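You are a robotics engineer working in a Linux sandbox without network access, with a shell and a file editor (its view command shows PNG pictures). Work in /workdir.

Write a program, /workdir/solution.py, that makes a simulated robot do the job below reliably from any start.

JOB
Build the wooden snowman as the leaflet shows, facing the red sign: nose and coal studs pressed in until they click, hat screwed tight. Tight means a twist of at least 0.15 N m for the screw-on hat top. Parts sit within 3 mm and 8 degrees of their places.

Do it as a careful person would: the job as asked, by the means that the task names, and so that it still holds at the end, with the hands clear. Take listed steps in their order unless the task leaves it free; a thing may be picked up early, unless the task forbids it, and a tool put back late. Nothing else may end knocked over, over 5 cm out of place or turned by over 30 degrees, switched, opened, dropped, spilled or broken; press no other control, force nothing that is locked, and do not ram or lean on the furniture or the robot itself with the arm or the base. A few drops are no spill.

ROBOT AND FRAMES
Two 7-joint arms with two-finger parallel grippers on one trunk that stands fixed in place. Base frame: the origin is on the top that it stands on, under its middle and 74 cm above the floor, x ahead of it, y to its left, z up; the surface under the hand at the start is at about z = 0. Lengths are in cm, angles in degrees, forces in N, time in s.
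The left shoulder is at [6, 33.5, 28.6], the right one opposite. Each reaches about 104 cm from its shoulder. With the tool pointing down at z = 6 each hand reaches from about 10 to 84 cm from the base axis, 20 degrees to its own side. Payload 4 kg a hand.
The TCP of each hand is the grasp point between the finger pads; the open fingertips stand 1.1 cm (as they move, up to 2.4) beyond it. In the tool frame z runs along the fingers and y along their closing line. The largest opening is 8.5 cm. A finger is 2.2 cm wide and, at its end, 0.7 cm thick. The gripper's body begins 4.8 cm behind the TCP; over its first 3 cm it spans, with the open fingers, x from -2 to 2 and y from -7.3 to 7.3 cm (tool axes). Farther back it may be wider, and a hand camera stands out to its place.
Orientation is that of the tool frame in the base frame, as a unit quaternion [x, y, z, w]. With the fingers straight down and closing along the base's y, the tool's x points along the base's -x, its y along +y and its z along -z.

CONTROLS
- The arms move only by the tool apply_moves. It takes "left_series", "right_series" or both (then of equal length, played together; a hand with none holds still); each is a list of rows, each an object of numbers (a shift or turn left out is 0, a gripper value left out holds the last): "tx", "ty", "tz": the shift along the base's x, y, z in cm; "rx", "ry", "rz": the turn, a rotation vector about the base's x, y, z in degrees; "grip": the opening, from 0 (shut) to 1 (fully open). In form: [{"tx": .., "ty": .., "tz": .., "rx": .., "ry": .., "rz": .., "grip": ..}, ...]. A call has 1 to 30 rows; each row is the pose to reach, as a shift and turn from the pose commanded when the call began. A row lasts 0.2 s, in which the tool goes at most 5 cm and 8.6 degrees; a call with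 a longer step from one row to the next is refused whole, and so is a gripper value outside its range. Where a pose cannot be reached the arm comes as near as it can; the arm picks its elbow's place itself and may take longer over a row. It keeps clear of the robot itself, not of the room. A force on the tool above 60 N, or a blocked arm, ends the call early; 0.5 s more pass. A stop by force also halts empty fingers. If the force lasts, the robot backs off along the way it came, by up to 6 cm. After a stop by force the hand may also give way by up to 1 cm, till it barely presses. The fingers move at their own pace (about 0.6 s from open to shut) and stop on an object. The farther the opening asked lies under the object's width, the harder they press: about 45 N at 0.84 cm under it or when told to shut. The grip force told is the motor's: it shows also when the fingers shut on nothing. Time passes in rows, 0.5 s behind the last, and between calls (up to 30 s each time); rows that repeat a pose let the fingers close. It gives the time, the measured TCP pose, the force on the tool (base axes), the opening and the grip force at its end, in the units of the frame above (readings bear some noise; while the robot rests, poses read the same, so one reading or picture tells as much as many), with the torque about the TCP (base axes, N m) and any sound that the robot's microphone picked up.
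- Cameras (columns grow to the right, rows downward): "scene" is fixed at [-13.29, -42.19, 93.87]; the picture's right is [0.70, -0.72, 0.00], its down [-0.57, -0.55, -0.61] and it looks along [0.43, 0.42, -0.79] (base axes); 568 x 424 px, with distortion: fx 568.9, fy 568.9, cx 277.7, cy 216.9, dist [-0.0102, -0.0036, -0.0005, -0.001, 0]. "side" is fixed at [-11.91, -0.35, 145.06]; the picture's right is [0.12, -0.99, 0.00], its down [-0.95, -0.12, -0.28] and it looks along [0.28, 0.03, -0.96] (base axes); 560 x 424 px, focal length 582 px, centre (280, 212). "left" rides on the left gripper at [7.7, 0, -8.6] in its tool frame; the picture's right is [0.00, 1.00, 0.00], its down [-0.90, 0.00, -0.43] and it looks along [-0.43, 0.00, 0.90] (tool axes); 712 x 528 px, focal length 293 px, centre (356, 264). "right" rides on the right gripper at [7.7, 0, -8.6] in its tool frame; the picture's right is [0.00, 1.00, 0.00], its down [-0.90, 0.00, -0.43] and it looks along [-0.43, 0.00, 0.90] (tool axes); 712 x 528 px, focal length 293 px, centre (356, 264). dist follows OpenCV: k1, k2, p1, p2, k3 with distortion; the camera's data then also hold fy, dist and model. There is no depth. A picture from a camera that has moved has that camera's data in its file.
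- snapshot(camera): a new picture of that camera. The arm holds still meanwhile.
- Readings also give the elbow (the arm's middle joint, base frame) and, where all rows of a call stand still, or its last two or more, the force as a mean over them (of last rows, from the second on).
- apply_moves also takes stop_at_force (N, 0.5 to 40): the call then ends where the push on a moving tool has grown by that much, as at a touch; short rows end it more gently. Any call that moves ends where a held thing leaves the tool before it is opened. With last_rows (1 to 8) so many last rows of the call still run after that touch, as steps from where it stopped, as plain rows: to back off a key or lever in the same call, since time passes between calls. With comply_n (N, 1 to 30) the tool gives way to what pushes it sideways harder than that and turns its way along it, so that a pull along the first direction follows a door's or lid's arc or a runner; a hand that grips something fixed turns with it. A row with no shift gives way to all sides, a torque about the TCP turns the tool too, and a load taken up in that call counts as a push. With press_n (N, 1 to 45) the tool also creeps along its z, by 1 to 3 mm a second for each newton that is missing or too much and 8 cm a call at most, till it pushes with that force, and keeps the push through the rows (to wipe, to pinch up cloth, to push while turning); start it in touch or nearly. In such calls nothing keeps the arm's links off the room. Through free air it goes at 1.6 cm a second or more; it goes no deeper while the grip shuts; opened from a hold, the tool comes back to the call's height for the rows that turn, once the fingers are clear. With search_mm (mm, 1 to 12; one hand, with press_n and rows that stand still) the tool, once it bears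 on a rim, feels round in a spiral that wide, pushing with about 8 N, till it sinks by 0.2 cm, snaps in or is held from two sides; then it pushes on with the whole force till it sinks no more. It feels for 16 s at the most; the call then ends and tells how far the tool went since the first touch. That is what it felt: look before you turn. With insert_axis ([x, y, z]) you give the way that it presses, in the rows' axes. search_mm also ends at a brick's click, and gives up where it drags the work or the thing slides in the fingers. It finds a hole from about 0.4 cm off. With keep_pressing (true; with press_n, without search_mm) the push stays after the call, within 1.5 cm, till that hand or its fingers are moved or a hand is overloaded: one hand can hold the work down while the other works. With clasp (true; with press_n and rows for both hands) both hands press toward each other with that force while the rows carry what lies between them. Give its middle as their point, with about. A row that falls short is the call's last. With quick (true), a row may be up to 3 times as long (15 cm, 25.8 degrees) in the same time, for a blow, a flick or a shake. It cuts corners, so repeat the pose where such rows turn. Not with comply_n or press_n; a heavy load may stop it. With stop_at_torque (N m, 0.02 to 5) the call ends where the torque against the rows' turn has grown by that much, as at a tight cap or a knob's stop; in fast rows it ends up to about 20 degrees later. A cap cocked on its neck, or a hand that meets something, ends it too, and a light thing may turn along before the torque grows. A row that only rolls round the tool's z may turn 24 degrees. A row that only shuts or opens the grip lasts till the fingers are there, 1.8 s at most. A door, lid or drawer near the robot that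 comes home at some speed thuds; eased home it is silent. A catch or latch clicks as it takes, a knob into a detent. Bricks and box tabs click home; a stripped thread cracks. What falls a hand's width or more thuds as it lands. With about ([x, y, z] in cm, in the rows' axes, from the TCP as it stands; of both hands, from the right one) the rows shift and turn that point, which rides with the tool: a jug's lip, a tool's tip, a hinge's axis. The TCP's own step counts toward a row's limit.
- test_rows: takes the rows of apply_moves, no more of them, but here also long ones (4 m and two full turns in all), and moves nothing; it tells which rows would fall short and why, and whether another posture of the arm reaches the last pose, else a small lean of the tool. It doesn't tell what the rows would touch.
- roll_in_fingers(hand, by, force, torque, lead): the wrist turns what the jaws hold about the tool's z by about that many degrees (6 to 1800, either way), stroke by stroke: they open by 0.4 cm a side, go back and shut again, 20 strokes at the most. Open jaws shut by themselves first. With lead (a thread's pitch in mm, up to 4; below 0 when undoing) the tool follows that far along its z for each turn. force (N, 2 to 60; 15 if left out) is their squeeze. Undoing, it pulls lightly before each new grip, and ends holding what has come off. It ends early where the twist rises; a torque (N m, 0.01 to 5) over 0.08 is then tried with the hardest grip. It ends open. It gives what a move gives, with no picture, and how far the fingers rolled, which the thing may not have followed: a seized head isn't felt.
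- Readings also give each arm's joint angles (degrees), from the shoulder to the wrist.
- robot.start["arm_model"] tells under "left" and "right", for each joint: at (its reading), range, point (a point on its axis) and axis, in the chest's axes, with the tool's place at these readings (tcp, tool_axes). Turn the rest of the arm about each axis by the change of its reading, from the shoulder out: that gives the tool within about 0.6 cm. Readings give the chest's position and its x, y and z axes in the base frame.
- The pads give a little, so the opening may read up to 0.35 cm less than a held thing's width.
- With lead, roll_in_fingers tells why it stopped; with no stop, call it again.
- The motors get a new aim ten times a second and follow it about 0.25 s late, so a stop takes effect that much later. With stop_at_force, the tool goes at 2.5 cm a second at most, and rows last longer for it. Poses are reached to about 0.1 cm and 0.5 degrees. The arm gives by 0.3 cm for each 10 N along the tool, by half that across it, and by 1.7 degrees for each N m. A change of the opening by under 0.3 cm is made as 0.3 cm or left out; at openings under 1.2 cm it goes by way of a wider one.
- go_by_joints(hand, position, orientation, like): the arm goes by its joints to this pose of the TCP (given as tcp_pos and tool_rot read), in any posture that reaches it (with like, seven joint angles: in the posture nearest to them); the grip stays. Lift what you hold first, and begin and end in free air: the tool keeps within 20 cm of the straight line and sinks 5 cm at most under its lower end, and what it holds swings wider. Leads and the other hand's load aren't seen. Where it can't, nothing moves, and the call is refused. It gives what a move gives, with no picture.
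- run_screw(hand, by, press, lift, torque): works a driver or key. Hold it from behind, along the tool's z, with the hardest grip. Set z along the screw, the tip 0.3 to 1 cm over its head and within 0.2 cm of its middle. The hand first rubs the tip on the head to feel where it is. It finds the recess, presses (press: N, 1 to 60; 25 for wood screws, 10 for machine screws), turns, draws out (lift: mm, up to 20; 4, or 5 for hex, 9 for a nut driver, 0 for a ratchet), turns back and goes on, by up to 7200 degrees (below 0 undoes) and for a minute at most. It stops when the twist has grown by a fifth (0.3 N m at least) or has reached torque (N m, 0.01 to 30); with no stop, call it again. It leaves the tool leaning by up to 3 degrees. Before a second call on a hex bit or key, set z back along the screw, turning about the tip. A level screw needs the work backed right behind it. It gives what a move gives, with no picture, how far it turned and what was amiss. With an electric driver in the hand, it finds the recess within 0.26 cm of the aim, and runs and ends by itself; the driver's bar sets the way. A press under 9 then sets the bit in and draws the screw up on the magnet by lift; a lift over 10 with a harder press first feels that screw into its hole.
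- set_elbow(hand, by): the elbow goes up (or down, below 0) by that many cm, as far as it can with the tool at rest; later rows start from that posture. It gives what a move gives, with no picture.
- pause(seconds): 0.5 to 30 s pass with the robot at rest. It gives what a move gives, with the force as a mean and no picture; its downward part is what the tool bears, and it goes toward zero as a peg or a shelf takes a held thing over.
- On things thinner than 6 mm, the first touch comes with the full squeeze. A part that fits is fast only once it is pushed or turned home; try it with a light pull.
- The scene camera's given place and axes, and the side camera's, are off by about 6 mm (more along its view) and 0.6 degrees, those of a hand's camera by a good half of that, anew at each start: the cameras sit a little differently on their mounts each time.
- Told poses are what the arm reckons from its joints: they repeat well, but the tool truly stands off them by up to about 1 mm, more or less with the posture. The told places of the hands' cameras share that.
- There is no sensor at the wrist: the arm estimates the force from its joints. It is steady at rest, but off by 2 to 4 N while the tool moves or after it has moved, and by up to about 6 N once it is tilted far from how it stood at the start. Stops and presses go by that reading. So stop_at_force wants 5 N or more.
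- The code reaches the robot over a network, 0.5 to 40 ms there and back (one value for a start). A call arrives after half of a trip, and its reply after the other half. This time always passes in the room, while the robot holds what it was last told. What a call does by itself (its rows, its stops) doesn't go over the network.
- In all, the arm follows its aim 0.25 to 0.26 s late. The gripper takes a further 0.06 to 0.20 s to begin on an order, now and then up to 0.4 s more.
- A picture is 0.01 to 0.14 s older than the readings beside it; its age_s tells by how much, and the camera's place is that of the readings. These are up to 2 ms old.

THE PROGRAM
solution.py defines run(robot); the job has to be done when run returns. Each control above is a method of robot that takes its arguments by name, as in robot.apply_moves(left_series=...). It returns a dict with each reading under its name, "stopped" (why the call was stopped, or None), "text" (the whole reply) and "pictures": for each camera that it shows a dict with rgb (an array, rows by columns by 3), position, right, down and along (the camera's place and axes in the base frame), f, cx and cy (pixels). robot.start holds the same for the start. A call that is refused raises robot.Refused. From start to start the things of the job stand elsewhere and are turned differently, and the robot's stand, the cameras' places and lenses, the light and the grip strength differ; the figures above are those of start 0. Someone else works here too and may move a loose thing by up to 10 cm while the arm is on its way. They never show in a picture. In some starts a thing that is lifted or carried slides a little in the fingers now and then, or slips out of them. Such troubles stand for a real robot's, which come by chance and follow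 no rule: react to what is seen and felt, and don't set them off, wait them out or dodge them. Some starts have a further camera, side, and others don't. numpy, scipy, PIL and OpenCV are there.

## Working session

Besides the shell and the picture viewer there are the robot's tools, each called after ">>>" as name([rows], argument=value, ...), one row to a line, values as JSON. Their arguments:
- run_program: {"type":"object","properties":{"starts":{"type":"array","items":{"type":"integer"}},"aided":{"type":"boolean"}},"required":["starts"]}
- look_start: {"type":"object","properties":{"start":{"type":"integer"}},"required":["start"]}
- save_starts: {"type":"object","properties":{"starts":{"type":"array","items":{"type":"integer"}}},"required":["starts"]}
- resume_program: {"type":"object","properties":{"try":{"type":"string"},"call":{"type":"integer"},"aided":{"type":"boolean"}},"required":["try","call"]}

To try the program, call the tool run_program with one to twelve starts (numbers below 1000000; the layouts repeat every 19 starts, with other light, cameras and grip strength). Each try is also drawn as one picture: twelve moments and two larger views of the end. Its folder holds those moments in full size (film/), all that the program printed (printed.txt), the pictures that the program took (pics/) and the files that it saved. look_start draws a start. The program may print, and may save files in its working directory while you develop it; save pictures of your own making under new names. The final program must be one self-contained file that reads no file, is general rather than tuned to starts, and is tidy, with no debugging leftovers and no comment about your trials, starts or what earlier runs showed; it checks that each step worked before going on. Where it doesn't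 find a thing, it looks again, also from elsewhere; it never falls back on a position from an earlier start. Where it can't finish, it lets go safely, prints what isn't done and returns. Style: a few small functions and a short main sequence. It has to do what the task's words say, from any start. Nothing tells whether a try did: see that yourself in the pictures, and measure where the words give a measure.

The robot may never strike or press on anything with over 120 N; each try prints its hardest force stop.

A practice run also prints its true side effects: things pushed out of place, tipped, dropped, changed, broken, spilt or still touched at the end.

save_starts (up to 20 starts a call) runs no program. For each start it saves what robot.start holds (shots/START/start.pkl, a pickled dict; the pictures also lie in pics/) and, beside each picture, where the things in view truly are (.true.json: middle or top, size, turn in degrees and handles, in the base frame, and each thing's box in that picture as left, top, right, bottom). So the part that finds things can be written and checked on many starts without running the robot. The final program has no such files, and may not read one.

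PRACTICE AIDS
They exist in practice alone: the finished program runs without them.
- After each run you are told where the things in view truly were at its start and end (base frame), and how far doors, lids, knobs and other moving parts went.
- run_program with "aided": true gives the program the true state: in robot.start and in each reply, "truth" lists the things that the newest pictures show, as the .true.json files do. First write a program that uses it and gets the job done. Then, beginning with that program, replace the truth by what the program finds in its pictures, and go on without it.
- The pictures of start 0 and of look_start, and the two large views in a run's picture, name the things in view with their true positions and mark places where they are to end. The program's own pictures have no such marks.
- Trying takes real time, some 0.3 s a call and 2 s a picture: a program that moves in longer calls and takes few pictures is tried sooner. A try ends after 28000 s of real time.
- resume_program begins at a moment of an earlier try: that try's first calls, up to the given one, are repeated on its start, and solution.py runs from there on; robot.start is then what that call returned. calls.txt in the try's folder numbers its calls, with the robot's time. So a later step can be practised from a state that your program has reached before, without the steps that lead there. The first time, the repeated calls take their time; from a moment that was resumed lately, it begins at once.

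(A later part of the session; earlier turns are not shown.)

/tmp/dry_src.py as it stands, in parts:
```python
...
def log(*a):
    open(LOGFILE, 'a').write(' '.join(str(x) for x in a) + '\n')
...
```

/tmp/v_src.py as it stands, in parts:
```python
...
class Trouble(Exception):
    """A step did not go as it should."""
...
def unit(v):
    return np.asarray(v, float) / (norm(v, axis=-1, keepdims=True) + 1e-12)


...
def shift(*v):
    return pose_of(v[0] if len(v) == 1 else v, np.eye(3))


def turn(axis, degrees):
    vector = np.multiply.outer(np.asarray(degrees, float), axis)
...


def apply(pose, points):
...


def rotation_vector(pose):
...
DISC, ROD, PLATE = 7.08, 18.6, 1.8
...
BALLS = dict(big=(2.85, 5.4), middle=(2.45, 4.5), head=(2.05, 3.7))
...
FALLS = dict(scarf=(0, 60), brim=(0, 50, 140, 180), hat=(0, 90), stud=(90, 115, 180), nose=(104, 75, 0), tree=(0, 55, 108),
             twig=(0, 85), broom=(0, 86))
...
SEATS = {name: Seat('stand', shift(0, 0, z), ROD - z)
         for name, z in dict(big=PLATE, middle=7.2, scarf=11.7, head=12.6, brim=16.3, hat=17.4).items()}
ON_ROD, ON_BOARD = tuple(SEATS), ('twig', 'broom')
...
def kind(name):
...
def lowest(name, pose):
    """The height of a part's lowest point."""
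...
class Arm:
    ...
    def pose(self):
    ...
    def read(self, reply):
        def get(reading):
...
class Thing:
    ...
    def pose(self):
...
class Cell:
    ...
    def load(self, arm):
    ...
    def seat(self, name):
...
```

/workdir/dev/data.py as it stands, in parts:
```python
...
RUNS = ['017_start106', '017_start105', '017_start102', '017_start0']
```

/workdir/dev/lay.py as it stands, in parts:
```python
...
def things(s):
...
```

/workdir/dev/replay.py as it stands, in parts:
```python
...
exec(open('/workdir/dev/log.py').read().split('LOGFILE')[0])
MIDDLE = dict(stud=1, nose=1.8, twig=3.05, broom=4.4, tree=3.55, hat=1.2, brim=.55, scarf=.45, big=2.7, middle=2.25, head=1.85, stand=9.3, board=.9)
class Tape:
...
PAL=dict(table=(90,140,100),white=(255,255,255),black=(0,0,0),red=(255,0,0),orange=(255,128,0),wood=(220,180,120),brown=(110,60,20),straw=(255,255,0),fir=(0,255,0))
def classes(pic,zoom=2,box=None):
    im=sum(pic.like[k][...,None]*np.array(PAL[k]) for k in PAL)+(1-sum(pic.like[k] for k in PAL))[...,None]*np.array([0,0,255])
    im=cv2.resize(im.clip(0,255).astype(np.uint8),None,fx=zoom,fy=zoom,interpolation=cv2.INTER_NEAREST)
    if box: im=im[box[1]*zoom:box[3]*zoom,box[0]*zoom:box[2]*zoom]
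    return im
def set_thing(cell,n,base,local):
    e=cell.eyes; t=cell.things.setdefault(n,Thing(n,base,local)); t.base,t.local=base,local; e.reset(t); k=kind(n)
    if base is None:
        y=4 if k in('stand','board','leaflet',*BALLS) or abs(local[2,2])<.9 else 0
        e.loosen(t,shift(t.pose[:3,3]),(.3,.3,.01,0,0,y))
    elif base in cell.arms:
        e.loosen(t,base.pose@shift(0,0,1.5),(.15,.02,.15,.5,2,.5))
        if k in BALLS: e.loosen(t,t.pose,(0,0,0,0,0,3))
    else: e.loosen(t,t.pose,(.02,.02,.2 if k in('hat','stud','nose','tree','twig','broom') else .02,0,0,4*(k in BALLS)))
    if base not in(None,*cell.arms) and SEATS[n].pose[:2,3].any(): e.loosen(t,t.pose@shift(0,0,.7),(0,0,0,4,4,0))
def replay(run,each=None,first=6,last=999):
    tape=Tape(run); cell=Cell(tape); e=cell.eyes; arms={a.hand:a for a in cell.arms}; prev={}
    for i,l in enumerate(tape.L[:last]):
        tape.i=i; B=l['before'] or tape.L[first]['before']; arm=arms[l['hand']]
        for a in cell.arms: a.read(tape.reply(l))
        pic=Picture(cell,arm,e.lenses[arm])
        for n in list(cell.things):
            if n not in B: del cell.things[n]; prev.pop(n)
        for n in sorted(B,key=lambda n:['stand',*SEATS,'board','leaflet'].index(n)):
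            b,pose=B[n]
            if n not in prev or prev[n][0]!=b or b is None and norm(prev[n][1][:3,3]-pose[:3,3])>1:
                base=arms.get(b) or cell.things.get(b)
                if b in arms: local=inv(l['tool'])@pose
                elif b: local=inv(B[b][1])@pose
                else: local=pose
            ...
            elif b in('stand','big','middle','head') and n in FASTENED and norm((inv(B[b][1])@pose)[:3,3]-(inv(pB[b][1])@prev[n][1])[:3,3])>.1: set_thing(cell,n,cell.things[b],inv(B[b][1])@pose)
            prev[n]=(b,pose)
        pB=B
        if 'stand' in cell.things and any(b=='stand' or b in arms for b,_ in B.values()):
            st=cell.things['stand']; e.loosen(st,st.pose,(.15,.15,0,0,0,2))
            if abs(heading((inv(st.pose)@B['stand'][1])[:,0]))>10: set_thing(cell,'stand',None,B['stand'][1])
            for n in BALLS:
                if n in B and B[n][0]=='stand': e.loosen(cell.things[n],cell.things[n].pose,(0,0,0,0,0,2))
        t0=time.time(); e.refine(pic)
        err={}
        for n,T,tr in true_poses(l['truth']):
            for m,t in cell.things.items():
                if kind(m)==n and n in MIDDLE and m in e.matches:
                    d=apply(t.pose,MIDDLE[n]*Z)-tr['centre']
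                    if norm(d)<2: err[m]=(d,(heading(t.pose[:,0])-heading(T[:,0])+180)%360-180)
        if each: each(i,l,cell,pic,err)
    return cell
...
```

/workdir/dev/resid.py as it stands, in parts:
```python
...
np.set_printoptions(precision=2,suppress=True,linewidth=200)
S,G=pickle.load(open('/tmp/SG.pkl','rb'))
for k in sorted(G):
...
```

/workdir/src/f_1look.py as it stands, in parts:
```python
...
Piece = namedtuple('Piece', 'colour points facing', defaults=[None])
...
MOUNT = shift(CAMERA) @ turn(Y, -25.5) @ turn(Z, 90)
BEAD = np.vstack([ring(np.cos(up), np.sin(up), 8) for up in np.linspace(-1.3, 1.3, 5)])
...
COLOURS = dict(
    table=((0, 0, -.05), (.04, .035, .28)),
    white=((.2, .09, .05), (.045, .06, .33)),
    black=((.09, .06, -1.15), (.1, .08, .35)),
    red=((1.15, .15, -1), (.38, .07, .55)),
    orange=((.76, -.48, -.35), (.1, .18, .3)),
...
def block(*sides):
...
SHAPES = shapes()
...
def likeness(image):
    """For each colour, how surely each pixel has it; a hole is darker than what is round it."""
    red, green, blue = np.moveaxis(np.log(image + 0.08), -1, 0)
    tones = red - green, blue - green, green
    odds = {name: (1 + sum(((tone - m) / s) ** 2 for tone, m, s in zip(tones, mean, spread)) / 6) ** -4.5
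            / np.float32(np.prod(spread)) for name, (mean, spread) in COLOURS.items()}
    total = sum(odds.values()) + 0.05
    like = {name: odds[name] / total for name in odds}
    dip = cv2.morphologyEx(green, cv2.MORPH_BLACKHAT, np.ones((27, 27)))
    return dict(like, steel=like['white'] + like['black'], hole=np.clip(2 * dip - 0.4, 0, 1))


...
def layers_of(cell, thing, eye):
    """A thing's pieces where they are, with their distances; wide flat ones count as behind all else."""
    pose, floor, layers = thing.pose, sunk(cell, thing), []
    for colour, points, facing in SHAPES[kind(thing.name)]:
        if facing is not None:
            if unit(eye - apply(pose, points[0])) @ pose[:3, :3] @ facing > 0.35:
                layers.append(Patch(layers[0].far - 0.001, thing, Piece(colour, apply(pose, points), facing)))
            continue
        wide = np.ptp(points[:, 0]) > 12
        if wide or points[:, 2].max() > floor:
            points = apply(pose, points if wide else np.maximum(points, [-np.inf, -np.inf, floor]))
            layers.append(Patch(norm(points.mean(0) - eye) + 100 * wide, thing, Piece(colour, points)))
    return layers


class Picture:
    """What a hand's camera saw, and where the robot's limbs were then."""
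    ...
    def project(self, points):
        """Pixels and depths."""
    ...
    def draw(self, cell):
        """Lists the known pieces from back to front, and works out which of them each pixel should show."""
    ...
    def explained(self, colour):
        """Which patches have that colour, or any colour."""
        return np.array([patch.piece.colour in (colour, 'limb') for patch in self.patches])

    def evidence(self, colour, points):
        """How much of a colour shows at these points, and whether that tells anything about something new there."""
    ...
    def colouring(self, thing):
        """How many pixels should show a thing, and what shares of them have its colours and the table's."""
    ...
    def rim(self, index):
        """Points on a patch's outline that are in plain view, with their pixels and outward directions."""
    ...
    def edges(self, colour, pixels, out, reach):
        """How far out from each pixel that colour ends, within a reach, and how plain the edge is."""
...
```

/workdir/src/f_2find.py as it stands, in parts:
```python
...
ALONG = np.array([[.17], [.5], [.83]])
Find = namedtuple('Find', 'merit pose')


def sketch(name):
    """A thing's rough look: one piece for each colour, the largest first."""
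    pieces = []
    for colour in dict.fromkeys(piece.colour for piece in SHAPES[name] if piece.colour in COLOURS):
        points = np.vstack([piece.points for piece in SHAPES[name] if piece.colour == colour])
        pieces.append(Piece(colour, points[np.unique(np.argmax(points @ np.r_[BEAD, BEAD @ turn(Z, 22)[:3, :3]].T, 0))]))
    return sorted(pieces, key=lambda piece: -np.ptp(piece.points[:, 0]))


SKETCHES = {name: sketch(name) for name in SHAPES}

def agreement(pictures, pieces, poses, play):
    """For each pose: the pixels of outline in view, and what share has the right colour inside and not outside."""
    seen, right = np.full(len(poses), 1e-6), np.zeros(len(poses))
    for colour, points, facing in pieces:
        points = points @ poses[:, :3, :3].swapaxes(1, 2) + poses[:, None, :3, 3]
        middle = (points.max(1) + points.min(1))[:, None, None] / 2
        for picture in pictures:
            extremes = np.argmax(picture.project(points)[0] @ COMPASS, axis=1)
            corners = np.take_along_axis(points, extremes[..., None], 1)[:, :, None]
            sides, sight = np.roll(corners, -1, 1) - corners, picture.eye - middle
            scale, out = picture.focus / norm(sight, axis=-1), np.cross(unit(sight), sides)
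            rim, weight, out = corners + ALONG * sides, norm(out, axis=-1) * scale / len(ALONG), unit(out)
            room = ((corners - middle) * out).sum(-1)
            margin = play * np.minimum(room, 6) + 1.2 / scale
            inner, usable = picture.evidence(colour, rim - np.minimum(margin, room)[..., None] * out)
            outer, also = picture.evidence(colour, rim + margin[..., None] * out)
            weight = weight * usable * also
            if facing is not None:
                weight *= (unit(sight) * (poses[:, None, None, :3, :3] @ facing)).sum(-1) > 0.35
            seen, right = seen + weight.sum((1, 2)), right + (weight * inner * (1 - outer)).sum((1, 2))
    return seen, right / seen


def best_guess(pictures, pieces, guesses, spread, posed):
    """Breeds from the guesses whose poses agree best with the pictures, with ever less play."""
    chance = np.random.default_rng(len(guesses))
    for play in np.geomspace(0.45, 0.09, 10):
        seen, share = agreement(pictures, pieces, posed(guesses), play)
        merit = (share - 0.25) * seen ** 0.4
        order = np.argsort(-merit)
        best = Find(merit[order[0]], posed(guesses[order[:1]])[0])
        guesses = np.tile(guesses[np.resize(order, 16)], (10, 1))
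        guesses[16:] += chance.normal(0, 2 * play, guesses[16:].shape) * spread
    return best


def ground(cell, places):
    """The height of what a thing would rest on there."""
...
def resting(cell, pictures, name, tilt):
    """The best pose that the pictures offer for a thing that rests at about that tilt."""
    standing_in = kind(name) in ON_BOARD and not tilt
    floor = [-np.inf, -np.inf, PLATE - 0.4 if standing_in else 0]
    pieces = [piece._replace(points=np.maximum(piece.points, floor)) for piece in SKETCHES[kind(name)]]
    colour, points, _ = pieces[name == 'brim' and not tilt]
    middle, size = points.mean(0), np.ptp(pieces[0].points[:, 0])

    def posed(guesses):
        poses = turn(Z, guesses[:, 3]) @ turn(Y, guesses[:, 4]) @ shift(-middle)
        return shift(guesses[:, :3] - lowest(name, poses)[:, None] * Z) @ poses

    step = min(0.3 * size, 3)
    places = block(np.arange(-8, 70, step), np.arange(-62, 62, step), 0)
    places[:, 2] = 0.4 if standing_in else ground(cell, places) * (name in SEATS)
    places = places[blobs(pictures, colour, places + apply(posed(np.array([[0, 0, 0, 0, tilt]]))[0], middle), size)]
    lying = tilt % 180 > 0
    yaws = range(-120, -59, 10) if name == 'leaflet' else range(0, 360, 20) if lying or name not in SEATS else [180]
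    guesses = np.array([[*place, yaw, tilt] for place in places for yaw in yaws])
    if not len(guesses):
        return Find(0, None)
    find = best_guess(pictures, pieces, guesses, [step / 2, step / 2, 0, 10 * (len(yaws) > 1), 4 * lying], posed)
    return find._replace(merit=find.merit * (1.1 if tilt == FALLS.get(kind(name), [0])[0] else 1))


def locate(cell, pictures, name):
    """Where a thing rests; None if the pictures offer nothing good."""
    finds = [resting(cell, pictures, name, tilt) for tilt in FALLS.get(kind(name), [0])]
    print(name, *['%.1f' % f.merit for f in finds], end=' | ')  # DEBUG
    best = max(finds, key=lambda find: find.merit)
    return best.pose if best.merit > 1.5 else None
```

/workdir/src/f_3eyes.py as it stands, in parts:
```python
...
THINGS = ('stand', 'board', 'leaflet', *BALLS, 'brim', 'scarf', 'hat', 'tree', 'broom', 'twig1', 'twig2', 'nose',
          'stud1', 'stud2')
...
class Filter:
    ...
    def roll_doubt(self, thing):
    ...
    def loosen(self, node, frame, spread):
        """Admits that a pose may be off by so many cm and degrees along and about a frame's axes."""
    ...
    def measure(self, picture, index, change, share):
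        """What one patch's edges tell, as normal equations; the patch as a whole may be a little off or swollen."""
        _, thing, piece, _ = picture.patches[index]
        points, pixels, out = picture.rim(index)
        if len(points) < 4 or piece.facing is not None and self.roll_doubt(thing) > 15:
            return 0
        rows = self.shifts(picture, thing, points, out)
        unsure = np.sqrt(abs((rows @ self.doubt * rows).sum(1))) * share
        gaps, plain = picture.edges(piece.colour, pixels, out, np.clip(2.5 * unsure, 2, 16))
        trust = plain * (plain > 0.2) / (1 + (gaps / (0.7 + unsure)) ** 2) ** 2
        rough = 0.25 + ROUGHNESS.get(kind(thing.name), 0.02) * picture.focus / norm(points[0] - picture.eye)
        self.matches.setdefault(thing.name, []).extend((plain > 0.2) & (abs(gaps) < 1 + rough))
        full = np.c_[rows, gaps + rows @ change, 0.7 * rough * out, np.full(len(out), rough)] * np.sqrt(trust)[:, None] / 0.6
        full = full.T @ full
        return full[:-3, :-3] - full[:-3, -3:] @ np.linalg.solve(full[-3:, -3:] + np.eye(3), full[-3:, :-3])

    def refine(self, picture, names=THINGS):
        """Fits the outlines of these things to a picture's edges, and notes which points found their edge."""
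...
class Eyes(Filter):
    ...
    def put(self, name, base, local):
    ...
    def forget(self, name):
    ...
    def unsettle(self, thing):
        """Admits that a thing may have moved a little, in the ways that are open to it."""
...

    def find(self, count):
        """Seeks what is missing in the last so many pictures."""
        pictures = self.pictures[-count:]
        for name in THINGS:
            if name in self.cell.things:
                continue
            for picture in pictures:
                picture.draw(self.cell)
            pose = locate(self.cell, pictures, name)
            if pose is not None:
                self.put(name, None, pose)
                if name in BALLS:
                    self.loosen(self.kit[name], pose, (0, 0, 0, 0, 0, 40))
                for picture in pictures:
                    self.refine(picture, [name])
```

View /workdir/dev/m.png

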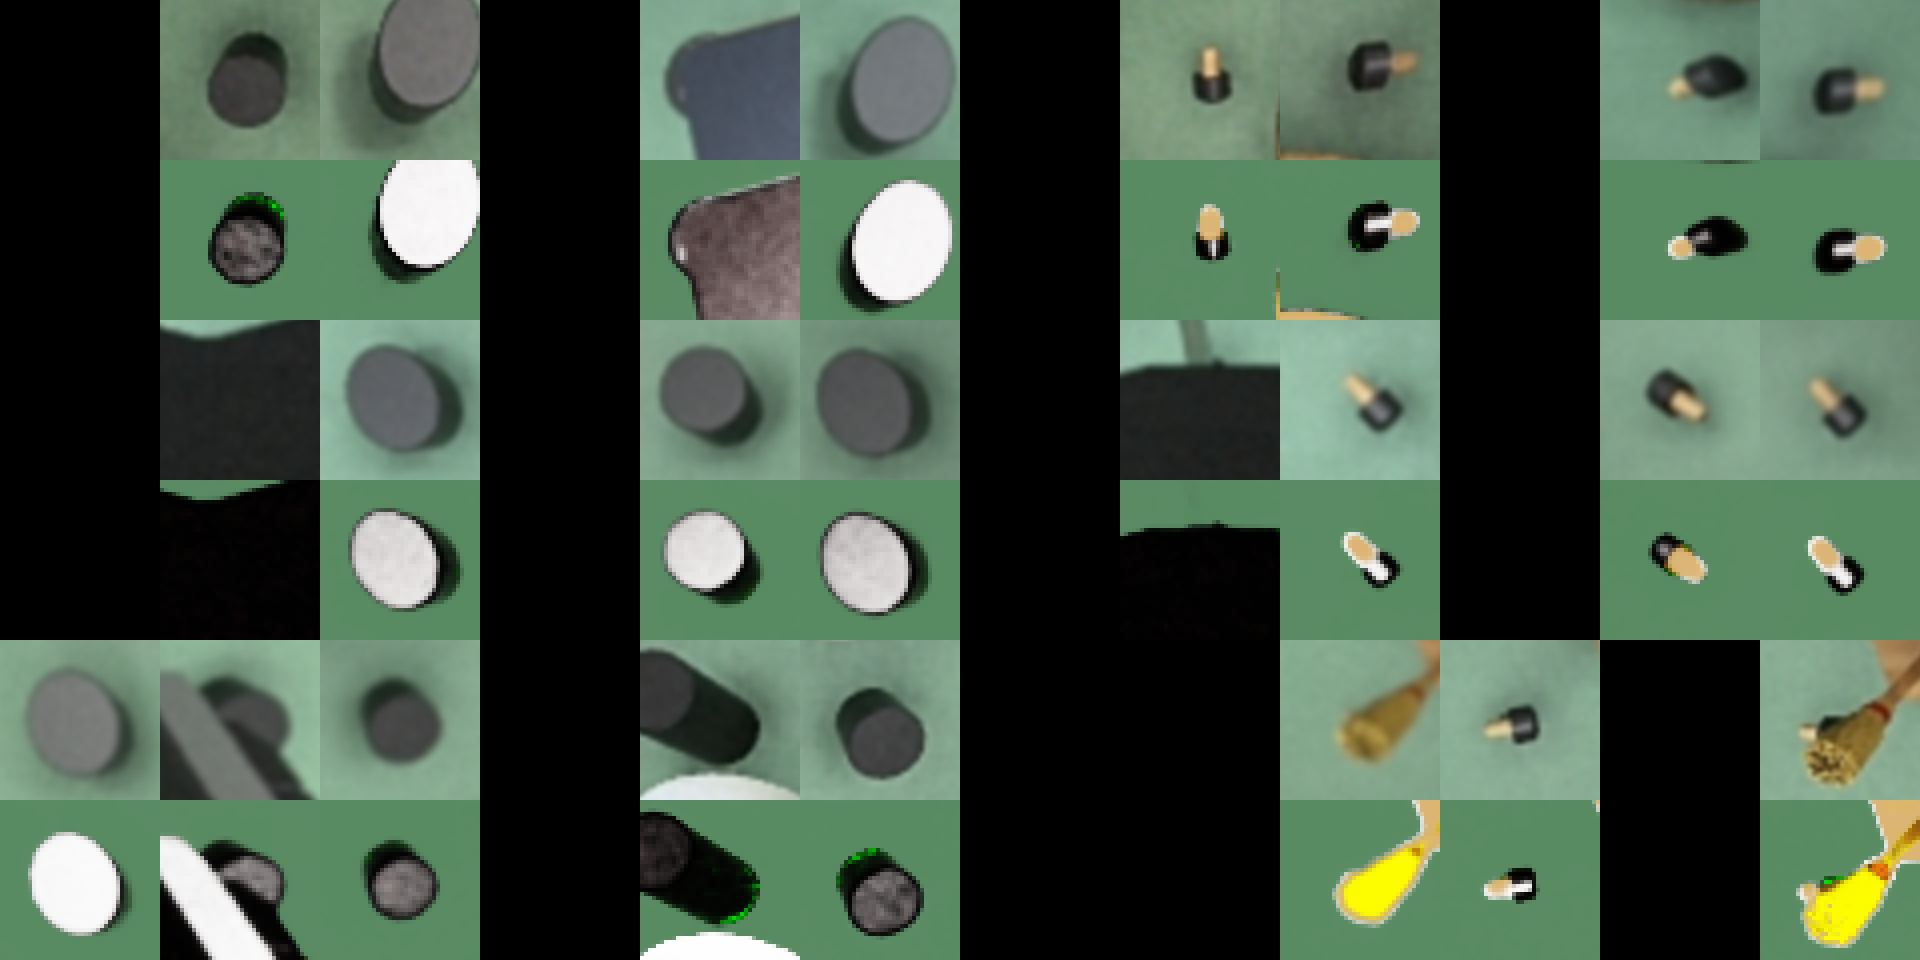

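```bash
cd /workdir/dev; export OMP_NUM_THREADS=1; python - <<'E'
p='/workdir/src/f_1look.py'; s=open(p).read()
s=s.replace("    white=((.2, .09, .05), (.045, .06, .33)),\n    black=((.09, .06, -1.15), (.1, .08, .35)),","    white=((.2, .09, .15), (.045, .06, .22)),\n    grey=((.19, .11, -.5), (.05, .06, .2)),\n    black=((.09, .06, -1.22), (.1, .08, .32)),")
s=s.replace("""    return dict(like, steel=like['white'] + like['black'], hole=np.clip(2 * dip - 0.4, 0, 1))""","""    return dict(like, white=like['white'] + 0.7 * like['grey'], black=like['black'] + 0.7 * like['grey'],
                steel=like['white'] + like['grey'] + like['black'], wood=like['wood'] + like['brown'] + like['straw'],
                hole=np.clip(2 * dip - 0.4, 0, 1))""")
s=s.replace('"""For each colour, how surely each pixel has it; a hole is darker than what is round it."""','"""How surely each pixel has each colour. Shaded white and glossy black both look grey; a hole is a dark dip."""')
open(p,'w').write(s)
p='/workdir/src/f_2find.py'; s=open(p).read()
s=s.replace("np.geomspace(0.45, 0.09, 10)","np.geomspace(0.45, 0.05, 11)").replace("+ 1.2 / scale","+ 1.1 / scale")
s=s[:s.index("def locate")]+'''def locate(cell, pictures, name):
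    finds = [resting(cell, pictures, name, tilt) for tilt in FALLS.get(kind(name), [0])]
    print(name, *['%.1f' % f.merit for f in finds], end=' | ')  # DEBUG
    return max(finds, key=lambda find: find.merit)
'''
open(p,'w').write(s)
p='/workdir/src/f_3eyes.py'; s=open(p).read()
s=s[:s.index("    def find(self")]+'''    def find(self, count):
        """Seeks what is missing in the last so many pictures, the large things first."""
        pictures = self.pictures[-count:]
        for name in THINGS:
            missing = [rival for rival in (BALLS if name in BALLS else [name]) if rival not in self.cell.things]
            for picture in pictures if missing else ():
                picture.draw(self.cell)
            finds = {rival: locate(self.cell, pictures, rival) for rival in missing}
            name = max(finds, key=lambda rival: finds[rival].merit, default=None)
            if name and finds[name].merit > 1.5:
                self.put(name, None, finds[name].pose)
                self.loosen(self.kit[name], finds[name].pose, (0, 0, 0, 0, 0, 40 * (name in BALLS)))
                for picture in sorted(pictures, key=lambda picture: norm(picture.eye - finds[name].pose[:3, 3])):
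                    self.refine(picture, [name])
'''
open(p,'w').write(s)
s=open('replay.py').read()
s=s.replace("im=sum(pic.like[k][...,None]*np.array(PAL[k]) for k in PAL)+(1-sum(pic.like[k] for k in PAL))[...,None]*np.array([0,0,255])","im=sum(pic.like[k][...,None]*np.array(PAL[k]) for k in PAL)/(.01+sum(pic.like[k] for k in PAL))[...,None]")
open('replay.py','w').write(s)
E
python tfind.py
```

```text
stand 7.0 | board 14.2 | leaflet 13.2 | big 6.8 | middle 6.4 | head 6.1 | middle 6.3 | head 5.9 | head 6.1 | brim 4.6 -0.7 -0.4 -1.1 | scarf 7.7 2.9 | hat 6.1 3.8 | tree 6.1 2.6 2.4 | broom 3.7 0.6 | twig1 4.3 0.3 | twig2 4.0 0.1 | nose 5.4 4.6 1.1 | stud1 4.9 4.4 1.7 | stud2 3.0 2.6 1.2 | 017_start106 23.535788536071777
   leaflet [ 0.47  0.03 -0.  ] ax0 yaw0   nose [ 0.11 -0.06  0.21] ax5 
stand 8.4 | board 15.3 | leaflet 14.4 | big 6.5 | middle 6.2 | head 5.9 | middle 6.4 | head 6.0 | head 6.2 | brim 5.0 1.6 -0.3 0.5 | scarf 6.4 4.3 | hat 4.3 3.3 | tree 5.2 2.1 2.2 | broom 4.6 0.4 | twig1 4.2 -0.2 | twig2 4.1 -0.2 | nose 4.0 3.5 0.6 | stud1 4.3 3.7 2.0 | stud2 3.9 3.3 0.9 | 017_start105 20.933231830596924
   leaflet [ 0.37  0.13 -0.  ] ax0 yaw0   nose [0.16 0.22 0.04] ax5 
stand 8.4 | board 14.3 | leaflet 14.6 | big 6.8 | middle 5.9 | head 5.7 | middle 3.9 | head 6.0 | middle 6.0 | brim 5.1 0.9 -0.4 0.3 | scarf 7.6 3.2 | hat 4.2 2.9 | tree 5.6 3.4 2.8 | broom 4.2 1.1 | twig1 3.7 0.2 | twig2 3.1 -0.1 | nose 6.1 4.8 0.7 | stud1 4.1 3.2 1.3 | stud2 3.9 3.2 1.0 | 017_start102 20.453116178512573
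   leaflet [ 0.55  0.06 -0.  ] ax0 yaw0
stand 7.3 | board 12.9 | leaflet 13.2 | big 6.3 | middle 6.8 | head 6.2 | big 6.2 | head 5.9 | head 6.1 | brim 5.3 -0.1 -0.3 0.3 | scarf 6.6 3.6 | hat 5.2 3.7 | tree 5.0 3.1 1.9 | broom 3.7 1.0 | twig1 4.0 0.1 | twig2 3.5 0.1 | nose 4.9 4.2 0.8 | stud1 3.8 3.0 1.3 | stud2 2.1 1.6 0.8 | 017_start0 27.778056144714355
   leaflet [ 0.44 -0.05 -0.  ] ax0 yaw0   stud2 [ 0.03  0.   -0.04] ax10 
```

```bash
cd /workdir/dev; export OMP_NUM_THREADS=1; python - <<'E'
p='/workdir/src/f_2find.py'; s=open(p).read()
s=s.replace("Find = namedtuple('Find', 'merit pose')","Find = namedtuple('Find', 'merit pose base', defaults=[None])\nCONVINCING = 1.5")
s=s.replace("""    floor = [-np.inf, -np.inf, PLATE - 0.4 if standing_in else 0]
    pieces = [piece._replace(points=np.maximum(piece.points, floor)) for piece in SKETCHES[kind(name)]]
""","""    pieces = sketch(name, SEATS[name].depth if standing_in else 0)
""")
a=s.index("def sketch"); b=s.index("def agreement")
s=s[:a]+'''def sketch(name, floor):
    """A thing's rough look above a height on its axis: one piece for each colour, the widest first."""
    shape, pieces = SHAPES[kind(name)], []
    for colour in dict.fromkeys(piece.colour for piece in shape if piece.colour in COLOURS):
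        points = np.vstack([piece.points for piece in shape if piece.colour == colour])
        points = points[np.unique(np.argmax(points @ np.r_[BEAD, apply(turn(Z, 22), BEAD)].T, axis=0))]
        pieces.append(Piece(colour, np.maximum(points, [-np.inf, -np.inf, floor])))
    return sorted(pieces, key=lambda piece: -np.ptp(piece.points[:, 0]))


'''+s[b:]
s=s[:s.index("def locate")]+'''def seated(cell, pictures, name):
    """The best pose that the pictures offer for a part on its rod or in its hole."""
    def posed(guesses):
        return cell.seat(name) @ shift(abs(guesses[:, :1]) * Z) @ turn(X, guesses[:, 1]) @ turn(Y, guesses[:, 2])
    loose = name not in ON_ROD
    pieces = sketch(name, loose * SEATS[name].depth)
    find = best_guess(pictures, pieces, block(np.arange(0, 1, 0.2), 0, 0), [0.15, 5 * loose, 5 * loose], posed)
    return find._replace(merit=1.2 * find.merit, base=cell.things[SEATS[name].base])


def locate(cell, pictures, name, handled):
    finds = [resting(cell, pictures, name, tilt) for tilt in FALLS.get(kind(name), [0])]
    if handled and name in SEATS and SEATS[name].base in cell.things:
        finds.append(seated(cell, pictures, name))
    log('   locate', name, *['%.1f' % f.merit for f in finds])  # DEBUG
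    return max(finds, key=lambda find: find.merit)


def orientation(pictures, ball):
    """A ball's pose by its marks, and whether its front hole was seen."""
    height, marks = BALLS[ball.name][1], SHAPES[ball.name][1:]
    middle = apply(ball.pose, height / 2 * Z)

    def posed(guesses):
        return shift(middle) @ turn(Z, guesses[:, 0]) @ turn(Y, guesses[:, 1]) @ turn(Z, guesses[:, 2]) @ shift(-height / 2 * Z)

    find = best_guess(pictures, marks, block(range(0, 360, 4), 0, 0), [2, 0, 0], posed)
    if ball.base is None:
        around = range(0, 360, 15)
        others = [best_guess(pictures, marks, block(range(0, 360, 4), 180, 0), [2, 0, 0], posed),
                  best_guess(pictures, marks, block(around, range(30, 151, 12), around), [5, 5, 5], posed)]
        log('   orient', ball.name, *['%.1f' % f.merit for f in [find, *others]])  # DEBUG
        find = max(find._replace(merit=1.15 * find.merit + 0.3), *others, key=lambda find: find.merit)
    seen, share = agreement(pictures, marks[:1], find.pose[None], 0.3)
    log('   front', seen, share)  # DEBUG
    return find.pose, seen[0] > 12 and share[0] > 0.35


def clutter(pictures):
    """Spheres over the places ahead and beside where the pictures show neither bare table nor a known thing."""
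    places = block(range(12, 70, 3), range(-84, 85, 3), 0)
    like, usable = np.swapaxes([picture.evidence('table', places) for picture in pictures], 0, 1)
    taken = places[(usable.sum(0) > 0) & ((like * usable).max(0) < 0.05)]
    return np.vstack([np.c_[taken + height * Z, np.full(len(taken), 3)] for height in (3, 8, 13)])
'''
open(p,'w').write(s)
p='/workdir/src/f_1look.py'; s=open(p).read()
s=s.replace("if unit(eye - apply(pose, points[0])) @ pose[:3, :3] @ facing > 0.35:","if unit(eye - apply(pose, points[0])) @ pose[:3, :3] @ facing > 0.35 and cell.eyes.roll_doubt(thing) < 15:")
s=s.replace("return np.array([patch.piece.colour in (colour, 'limb') for patch in self.patches])","return np.array([False] + [patch.piece.colour in (colour, 'limb') for patch in self.patches[1:]])")
open(p,'w').write(s)
p='/workdir/src/f_3eyes.py'; s=open(p).read()
s=s.replace("if len(points) < 4 or piece.facing is not None and self.roll_doubt(thing) > 15:","if len(points) < 4:")
s=s[:s.index("    def find(self")]+'''    def stir(self):
        """Admits that a touch may have moved the stand and what is on it."""
        for name, thing in self.cell.things.items():
            if name == 'stand' or isinstance(thing.base, Thing):
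                self.unsettle(thing)

    def look(self, arm, expected=None):
        """Takes a picture and fits all things to it. Trouble if the expected one doesn't fit or another is gone."""
        picture = Picture(self.cell, arm, self.lenses[arm])
        self.pictures = self.pictures[-9:] + [picture]
        self.refine(picture)
        gone = []
        for name, thing in self.cell.things.items():
            area, own, bare = picture.colouring(thing)
            matches = self.matches.get(name, [])
            unfit = len(matches) > 15 and np.mean(matches) < 0.3
            if name == expected: log('   see', name, '%d %.2f %.2f' % (area, own, bare), len(matches), '%.2f' % np.mean(matches or [0]))  # DEBUG
            if area > 40 and (name == expected and (own < 0.35 or unfit) or bare > 0.7 and thing.base not in self.cell.arms):
                gone.append(name)
            elif unfit:
                self.unsettle(thing)
        for name in gone:
            if self.kit[name].base not in self.cell.arms:
                self.forget(name)
        if gone:
            self.find(1)
            raise Trouble(f'not where it should be: {", ".join(gone)}')

    def find(self, count):
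        """Seeks what is missing in the last so many pictures, the large things first."""
        pictures = self.pictures[-count:]
        for name in THINGS:
            missing = [rival for rival in (BALLS if name in BALLS else [name]) if rival not in self.cell.things]
            for picture in pictures if missing else ():
                picture.draw(self.cell)
            finds = {rival: locate(self.cell, pictures, rival, self.kit[rival].base is not None) for rival in missing}
            name = max(finds, key=lambda rival: finds[rival].merit, default=None)
            if name and finds[name].merit > CONVINCING:
                _, pose, base = finds[name]
                self.put(name, base, inv(base.pose) @ pose if base else pose)
                self.loosen(self.kit[name], pose, (0, 0, 0, 0, 0, 40 * (name in BALLS)))
                for picture in sorted(pictures, key=lambda picture: norm(picture.eye - pose[:3, 3])):
                    self.refine(picture, [name])

    def orient(self, ball, count):
        """Finds how a ball is turned from the last so many pictures, and tells whether its front was seen."""
        pose, sure = orientation(self.pictures[-count:], ball)
        if ball.base is None:
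            self.put(ball.name, None, shift((ground(self.cell, pose[None, :3, 3])[0] - lowest(ball.name, pose)) * Z) @ pose)
        else:
            self.put(ball.name, ball.base, inv(ball.base.pose) @ pose)
        self.loosen(ball, pose, (0, 0, 0, 0, 0, 0 if sure else 40))
        self.refine(self.pictures[-1], [ball.name])
        return sure
'''
open(p,'w').write(s)
s=open('replay.py').read()
s=s.replace("MIDDLE = dict","log=print\nMIDDLE = dict")
a=s.index("def set_thing"); b=s.index("def replay")
s=s[:a]+"def set_thing(cell,n,base,local): cell.eyes.put(n,base,local)\n"+s[b:]
s=s.replace("        t0=time.time(); e.refine(pic)","        for a in cell.arms:\n            if cell.load(a): e.unsettle(cell.load(a))\n        t0=time.time(); e.pictures.append(pic); e.pictures=e.pictures[-3:]; e.refine(pic)")
open('replay.py','w').write(s)
E
cat > stats.py <<'E'
import replay as R
from replay import *
R.POWER=float(sys.argv[1]); St=[]; G={}; E=[]
def each(i,l,cell,pic,err):
    for n,t in cell.things.items():
        if n in err:
            m=cell.eyes.matches.get(n,[]); St.append((run,i,n,'held' if t.base in cell.arms else 'seat' if t.base else 'free',*pic.colouring(t),len(m),np.mean(m or [0]),norm(t.pose[:3,3]-pic.eye),*err[n]))
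    for k,p in enumerate(pic.patches):
        if not p.thing or p.thing.name not in err: continue
        P,px,out=pic.rim(k)
        if len(P)>5:
            g,pl=pic.edges(p.piece.colour,px,out,np.full(len(P),3.)); d=norm(P-pic.camera[:3,3],axis=1); loc=apply(inv(p.thing.pose),P)
            G.setdefault((kind(p.thing.name),p.piece.colour),[]).append(np.c_[loc,g,pl,d,out@(pic.project(apply(p.thing.pose,Z))[0]-pic.project(p.thing.pose[:3,3])[0])*d/293])
for run in RUNS[:int(sys.argv[2])]:
    c=replay(run,each); print(run,[((inv(MOUNT)@x.local)[:3,3],rotation_vector(inv(MOUNT)@x.local)) for x in c.eyes.lenses.values()])
pickle.dump((St,G),open('/tmp/SG%s.pkl'%sys.argv[1],'wb'))
E
sed -i "s#open('/tmp/SG.pkl'#open('/tmp/SG%s.pkl'%__import__('sys').argv[1]#" resid.py
python stats.py 1 2 > /tmp/a.txt 2>&1 & python stats.py 2 2; wait; cat /tmp/a.txt; python resid.py 1 | cut -c1-70 > /tmp/a.txt; python resid.py 2 | cut -d' ' -f4- | paste /tmp/a.txt - | sed 's/|[^\t]*\t/ || /'
```

```text
017_start106 [(array([ 0.23, -0.07,  0.31]), array([ 0.1 , -0.06, -0.3 ])), (array([-0.09,  0.29,  0.31]), array([-0.24,  0.32,  0.15]))]
017_start105 [(array([-0.23,  0.17,  0.41]), array([-0.19, -0.2 , -0.18])), (array([-0.17, -0.01, -0.18]), array([-0.06, -0.21, -0.08]))]
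017_start106 [(array([ 0.23, -0.08,  0.34]), array([ 0.1 , -0.05, -0.29])), (array([-0.08,  0.27,  0.34]), array([-0.26,  0.31,  0.15]))]
017_start105 [(array([-0.23,  0.16,  0.44]), array([-0.19, -0.19, -0.19])), (array([-0.17, -0.01, -0.15]), array([-0.05, -0.22, -0.07]))]
('big', 'hole') n444 plain0.96 px near -0.25 far -0.61  || plain0.98 px near -0.06 far -0.32 |
('big', 'white') n7549 plain0.66 px near 0.41 far 0.42  || plain0.66 px near 0.35 far 0.30 | z1.8:+0.02 z2.5:+0.02 z3.3:+0.03 z3.9:+0.04 top+0.01 bot+0.02
('board', 'wood') n6654 plain0.96 px near -0.47 far -0.40  || plain0.95 px near -0.33 far -0.36 |
('brim', 'black') n4214 plain0.85 px near 0.79 far 0.51  || plain0.85 px near 1.04 far 0.73 | z0.0:+0.07 z0.1:+0.07 z0.2:+0.08 z0.2:+0.07 z0.3:+0.06 z0.4:+0.07 top+0.02 bot+0.05
('brim', 'red') n2149 plain0.96 px near -0.00 far 0.03  || plain0.92 px near -0.00 far -0.03 | z0.4:+0.01 z0.6:+0.03 z0.7:+0.03 z0.8:+0.02 z0.9:+0.00 z1.1:-0.00 top-0.12 bot-0.00
('broom', 'straw') n1159 plain0.82 px near 0.04 far -0.04  || plain0.82 px near 0.04 far 0.09 | z5.5:-0.02 z6.3:-0.03 z6.9:+0.00 z7.3:+0.02 z7.9:+0.01 z8.7:-0.01 top+0.00
('broom', 'wood') n148 plain0.75 px near -0.54 far -0.08  || plain0.74 px near -0.49 far 0.02 |
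('hat', 'black') n4052 plain0.90 px near -0.14 far -0.11  || plain0.90 px near 0.03 far 0.12 | z0.1:+0.00 z0.6:+0.01 z1.0:+0.01 z1.4:+0.02 z1.8:+0.02 z2.3:+0.01 top-0.01 bot-0.03
('head', 'hole') n2100 plain0.75 px near -0.26 far -0.36  || plain0.80 px near 0.04 far -0.06 |
('head', 'white') n4919 plain0.70 px near 0.86 far 0.44  || plain0.70 px near 0.75 far 0.30 | z1.5:+0.04 z2.2:+0.03 z2.7:+0.03 top+0.01 bot+0.06
('middle', 'hole') n1614 plain0.93 px near -0.43 far -0.37  || plain0.93 px near -0.11 far -0.04 |
('middle', 'white') n4151 plain0.73 px near 0.63 far 0.43  || plain0.74 px near 0.57 far 0.32 | z2.0:+0.04 z2.7:+0.03 z3.2:+0.03 top+0.02 bot+0.05
('nose', 'orange') n1790 plain0.85 px near -0.02 far 0.07  || plain0.82 px near -0.02 far 0.20 | z1.3:+0.01 z1.7:-0.01 z2.2:-0.02 z2.6:-0.00 z3.0:+0.01 z3.4:+0.02 top-0.00 bot+0.01
('nose', 'wood') n421 plain0.80 px near -0.40 far -0.48  || plain0.75 px near -0.17 far -0.39 | z0.1:-0.07 z0.3:-0.02 z0.5:-0.01 bot-0.01
('scarf', 'red') n3771 plain0.81 px near 0.48 far 0.03  || plain0.82 px near 0.66 far 0.16 | z0.3:+0.04 z0.4:+0.04 z0.5:+0.01 z0.7:+0.03 top-0.00 bot+0.05
('stand', 'hole') n1608 plain0.97 px near -0.62 far -0.12  || plain0.98 px near -0.35 far 0.31 |
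('stand', 'red') n7412 plain0.99 px near 0.53 far 0.37  || plain0.99 px near 0.73 far 0.51 | z1.8:+0.06 top+0.06 bot+0.02
('stand', 'steel') n3353 plain0.23 px near -0.15 far -0.26  || plain0.22 px near -0.06 far -0.09 | z8.0:-0.01 z10.0:+0.00 z12.3:+0.00 z15.2:-0.01 z17.8:-0.00
('stand', 'wood') n14828 plain0.98 px near 0.40 far 0.53  || plain0.98 px near 0.40 far 0.45 | z0.0:+0.01 z0.4:-0.03 z0.7:-0.02 z1.1:+0.00 z1.3:+0.03 z1.6:+0.05 top+0.06 bot+0.03
('stud', 'black') n3257 plain0.85 px near -0.38 far -0.40  || plain0.84 px near -0.12 far -0.09 | z1.1:-0.02 z1.2:-0.01 z1.4:-0.01 z1.6:-0.01 z1.8:-0.01 top-0.01 bot+0.00
('stud', 'wood') n1007 plain0.89 px near -0.21 far -0.44  || plain0.84 px near -0.29 far -0.52 | z0.1:-0.03 z0.3:-0.00 z0.4:-0.01 z0.6:-0.00 z0.7:-0.02 top-0.01 bot-0.08
('tree', 'brown') n254 plain0.29 px near 0.99 far -0.42  || plain0.29 px near -0.35 far -0.25 |
('tree', 'fir') n2976 plain0.70 px near 0.14 far 0.51  || plain0.68 px near 0.41 far 0.76 | z2.0:+0.07 z3.4:+0.04 z4.0:+0.06 z5.0:+0.02 z5.8:+0.00 z6.5:+0.01 bot+0.05
('twig', 'brown') n1736 plain0.79 px near -0.40 far -0.19  || plain0.79 px near -0.32 far 0.07 | z1.5:+0.10 z2.1:-0.01 z2.6:-0.01 z3.1:+0.00 bot+0.14
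('twig', 'fir') n2539 plain0.93 px near 0.10 far -0.01  || plain0.92 px near 0.27 far 0.24 | z4.4:+0.05 z4.7:+0.01 z5.1:+0.00 z5.4:-0.00 z5.6:-0.00 top+0.04 bot+0.07
('twig', 'white') n462 plain0.70 px near 0.63 far 0.46  || plain0.70 px near 0.76 far 0.23 | z3.9:+0.04 bot+0.07
```

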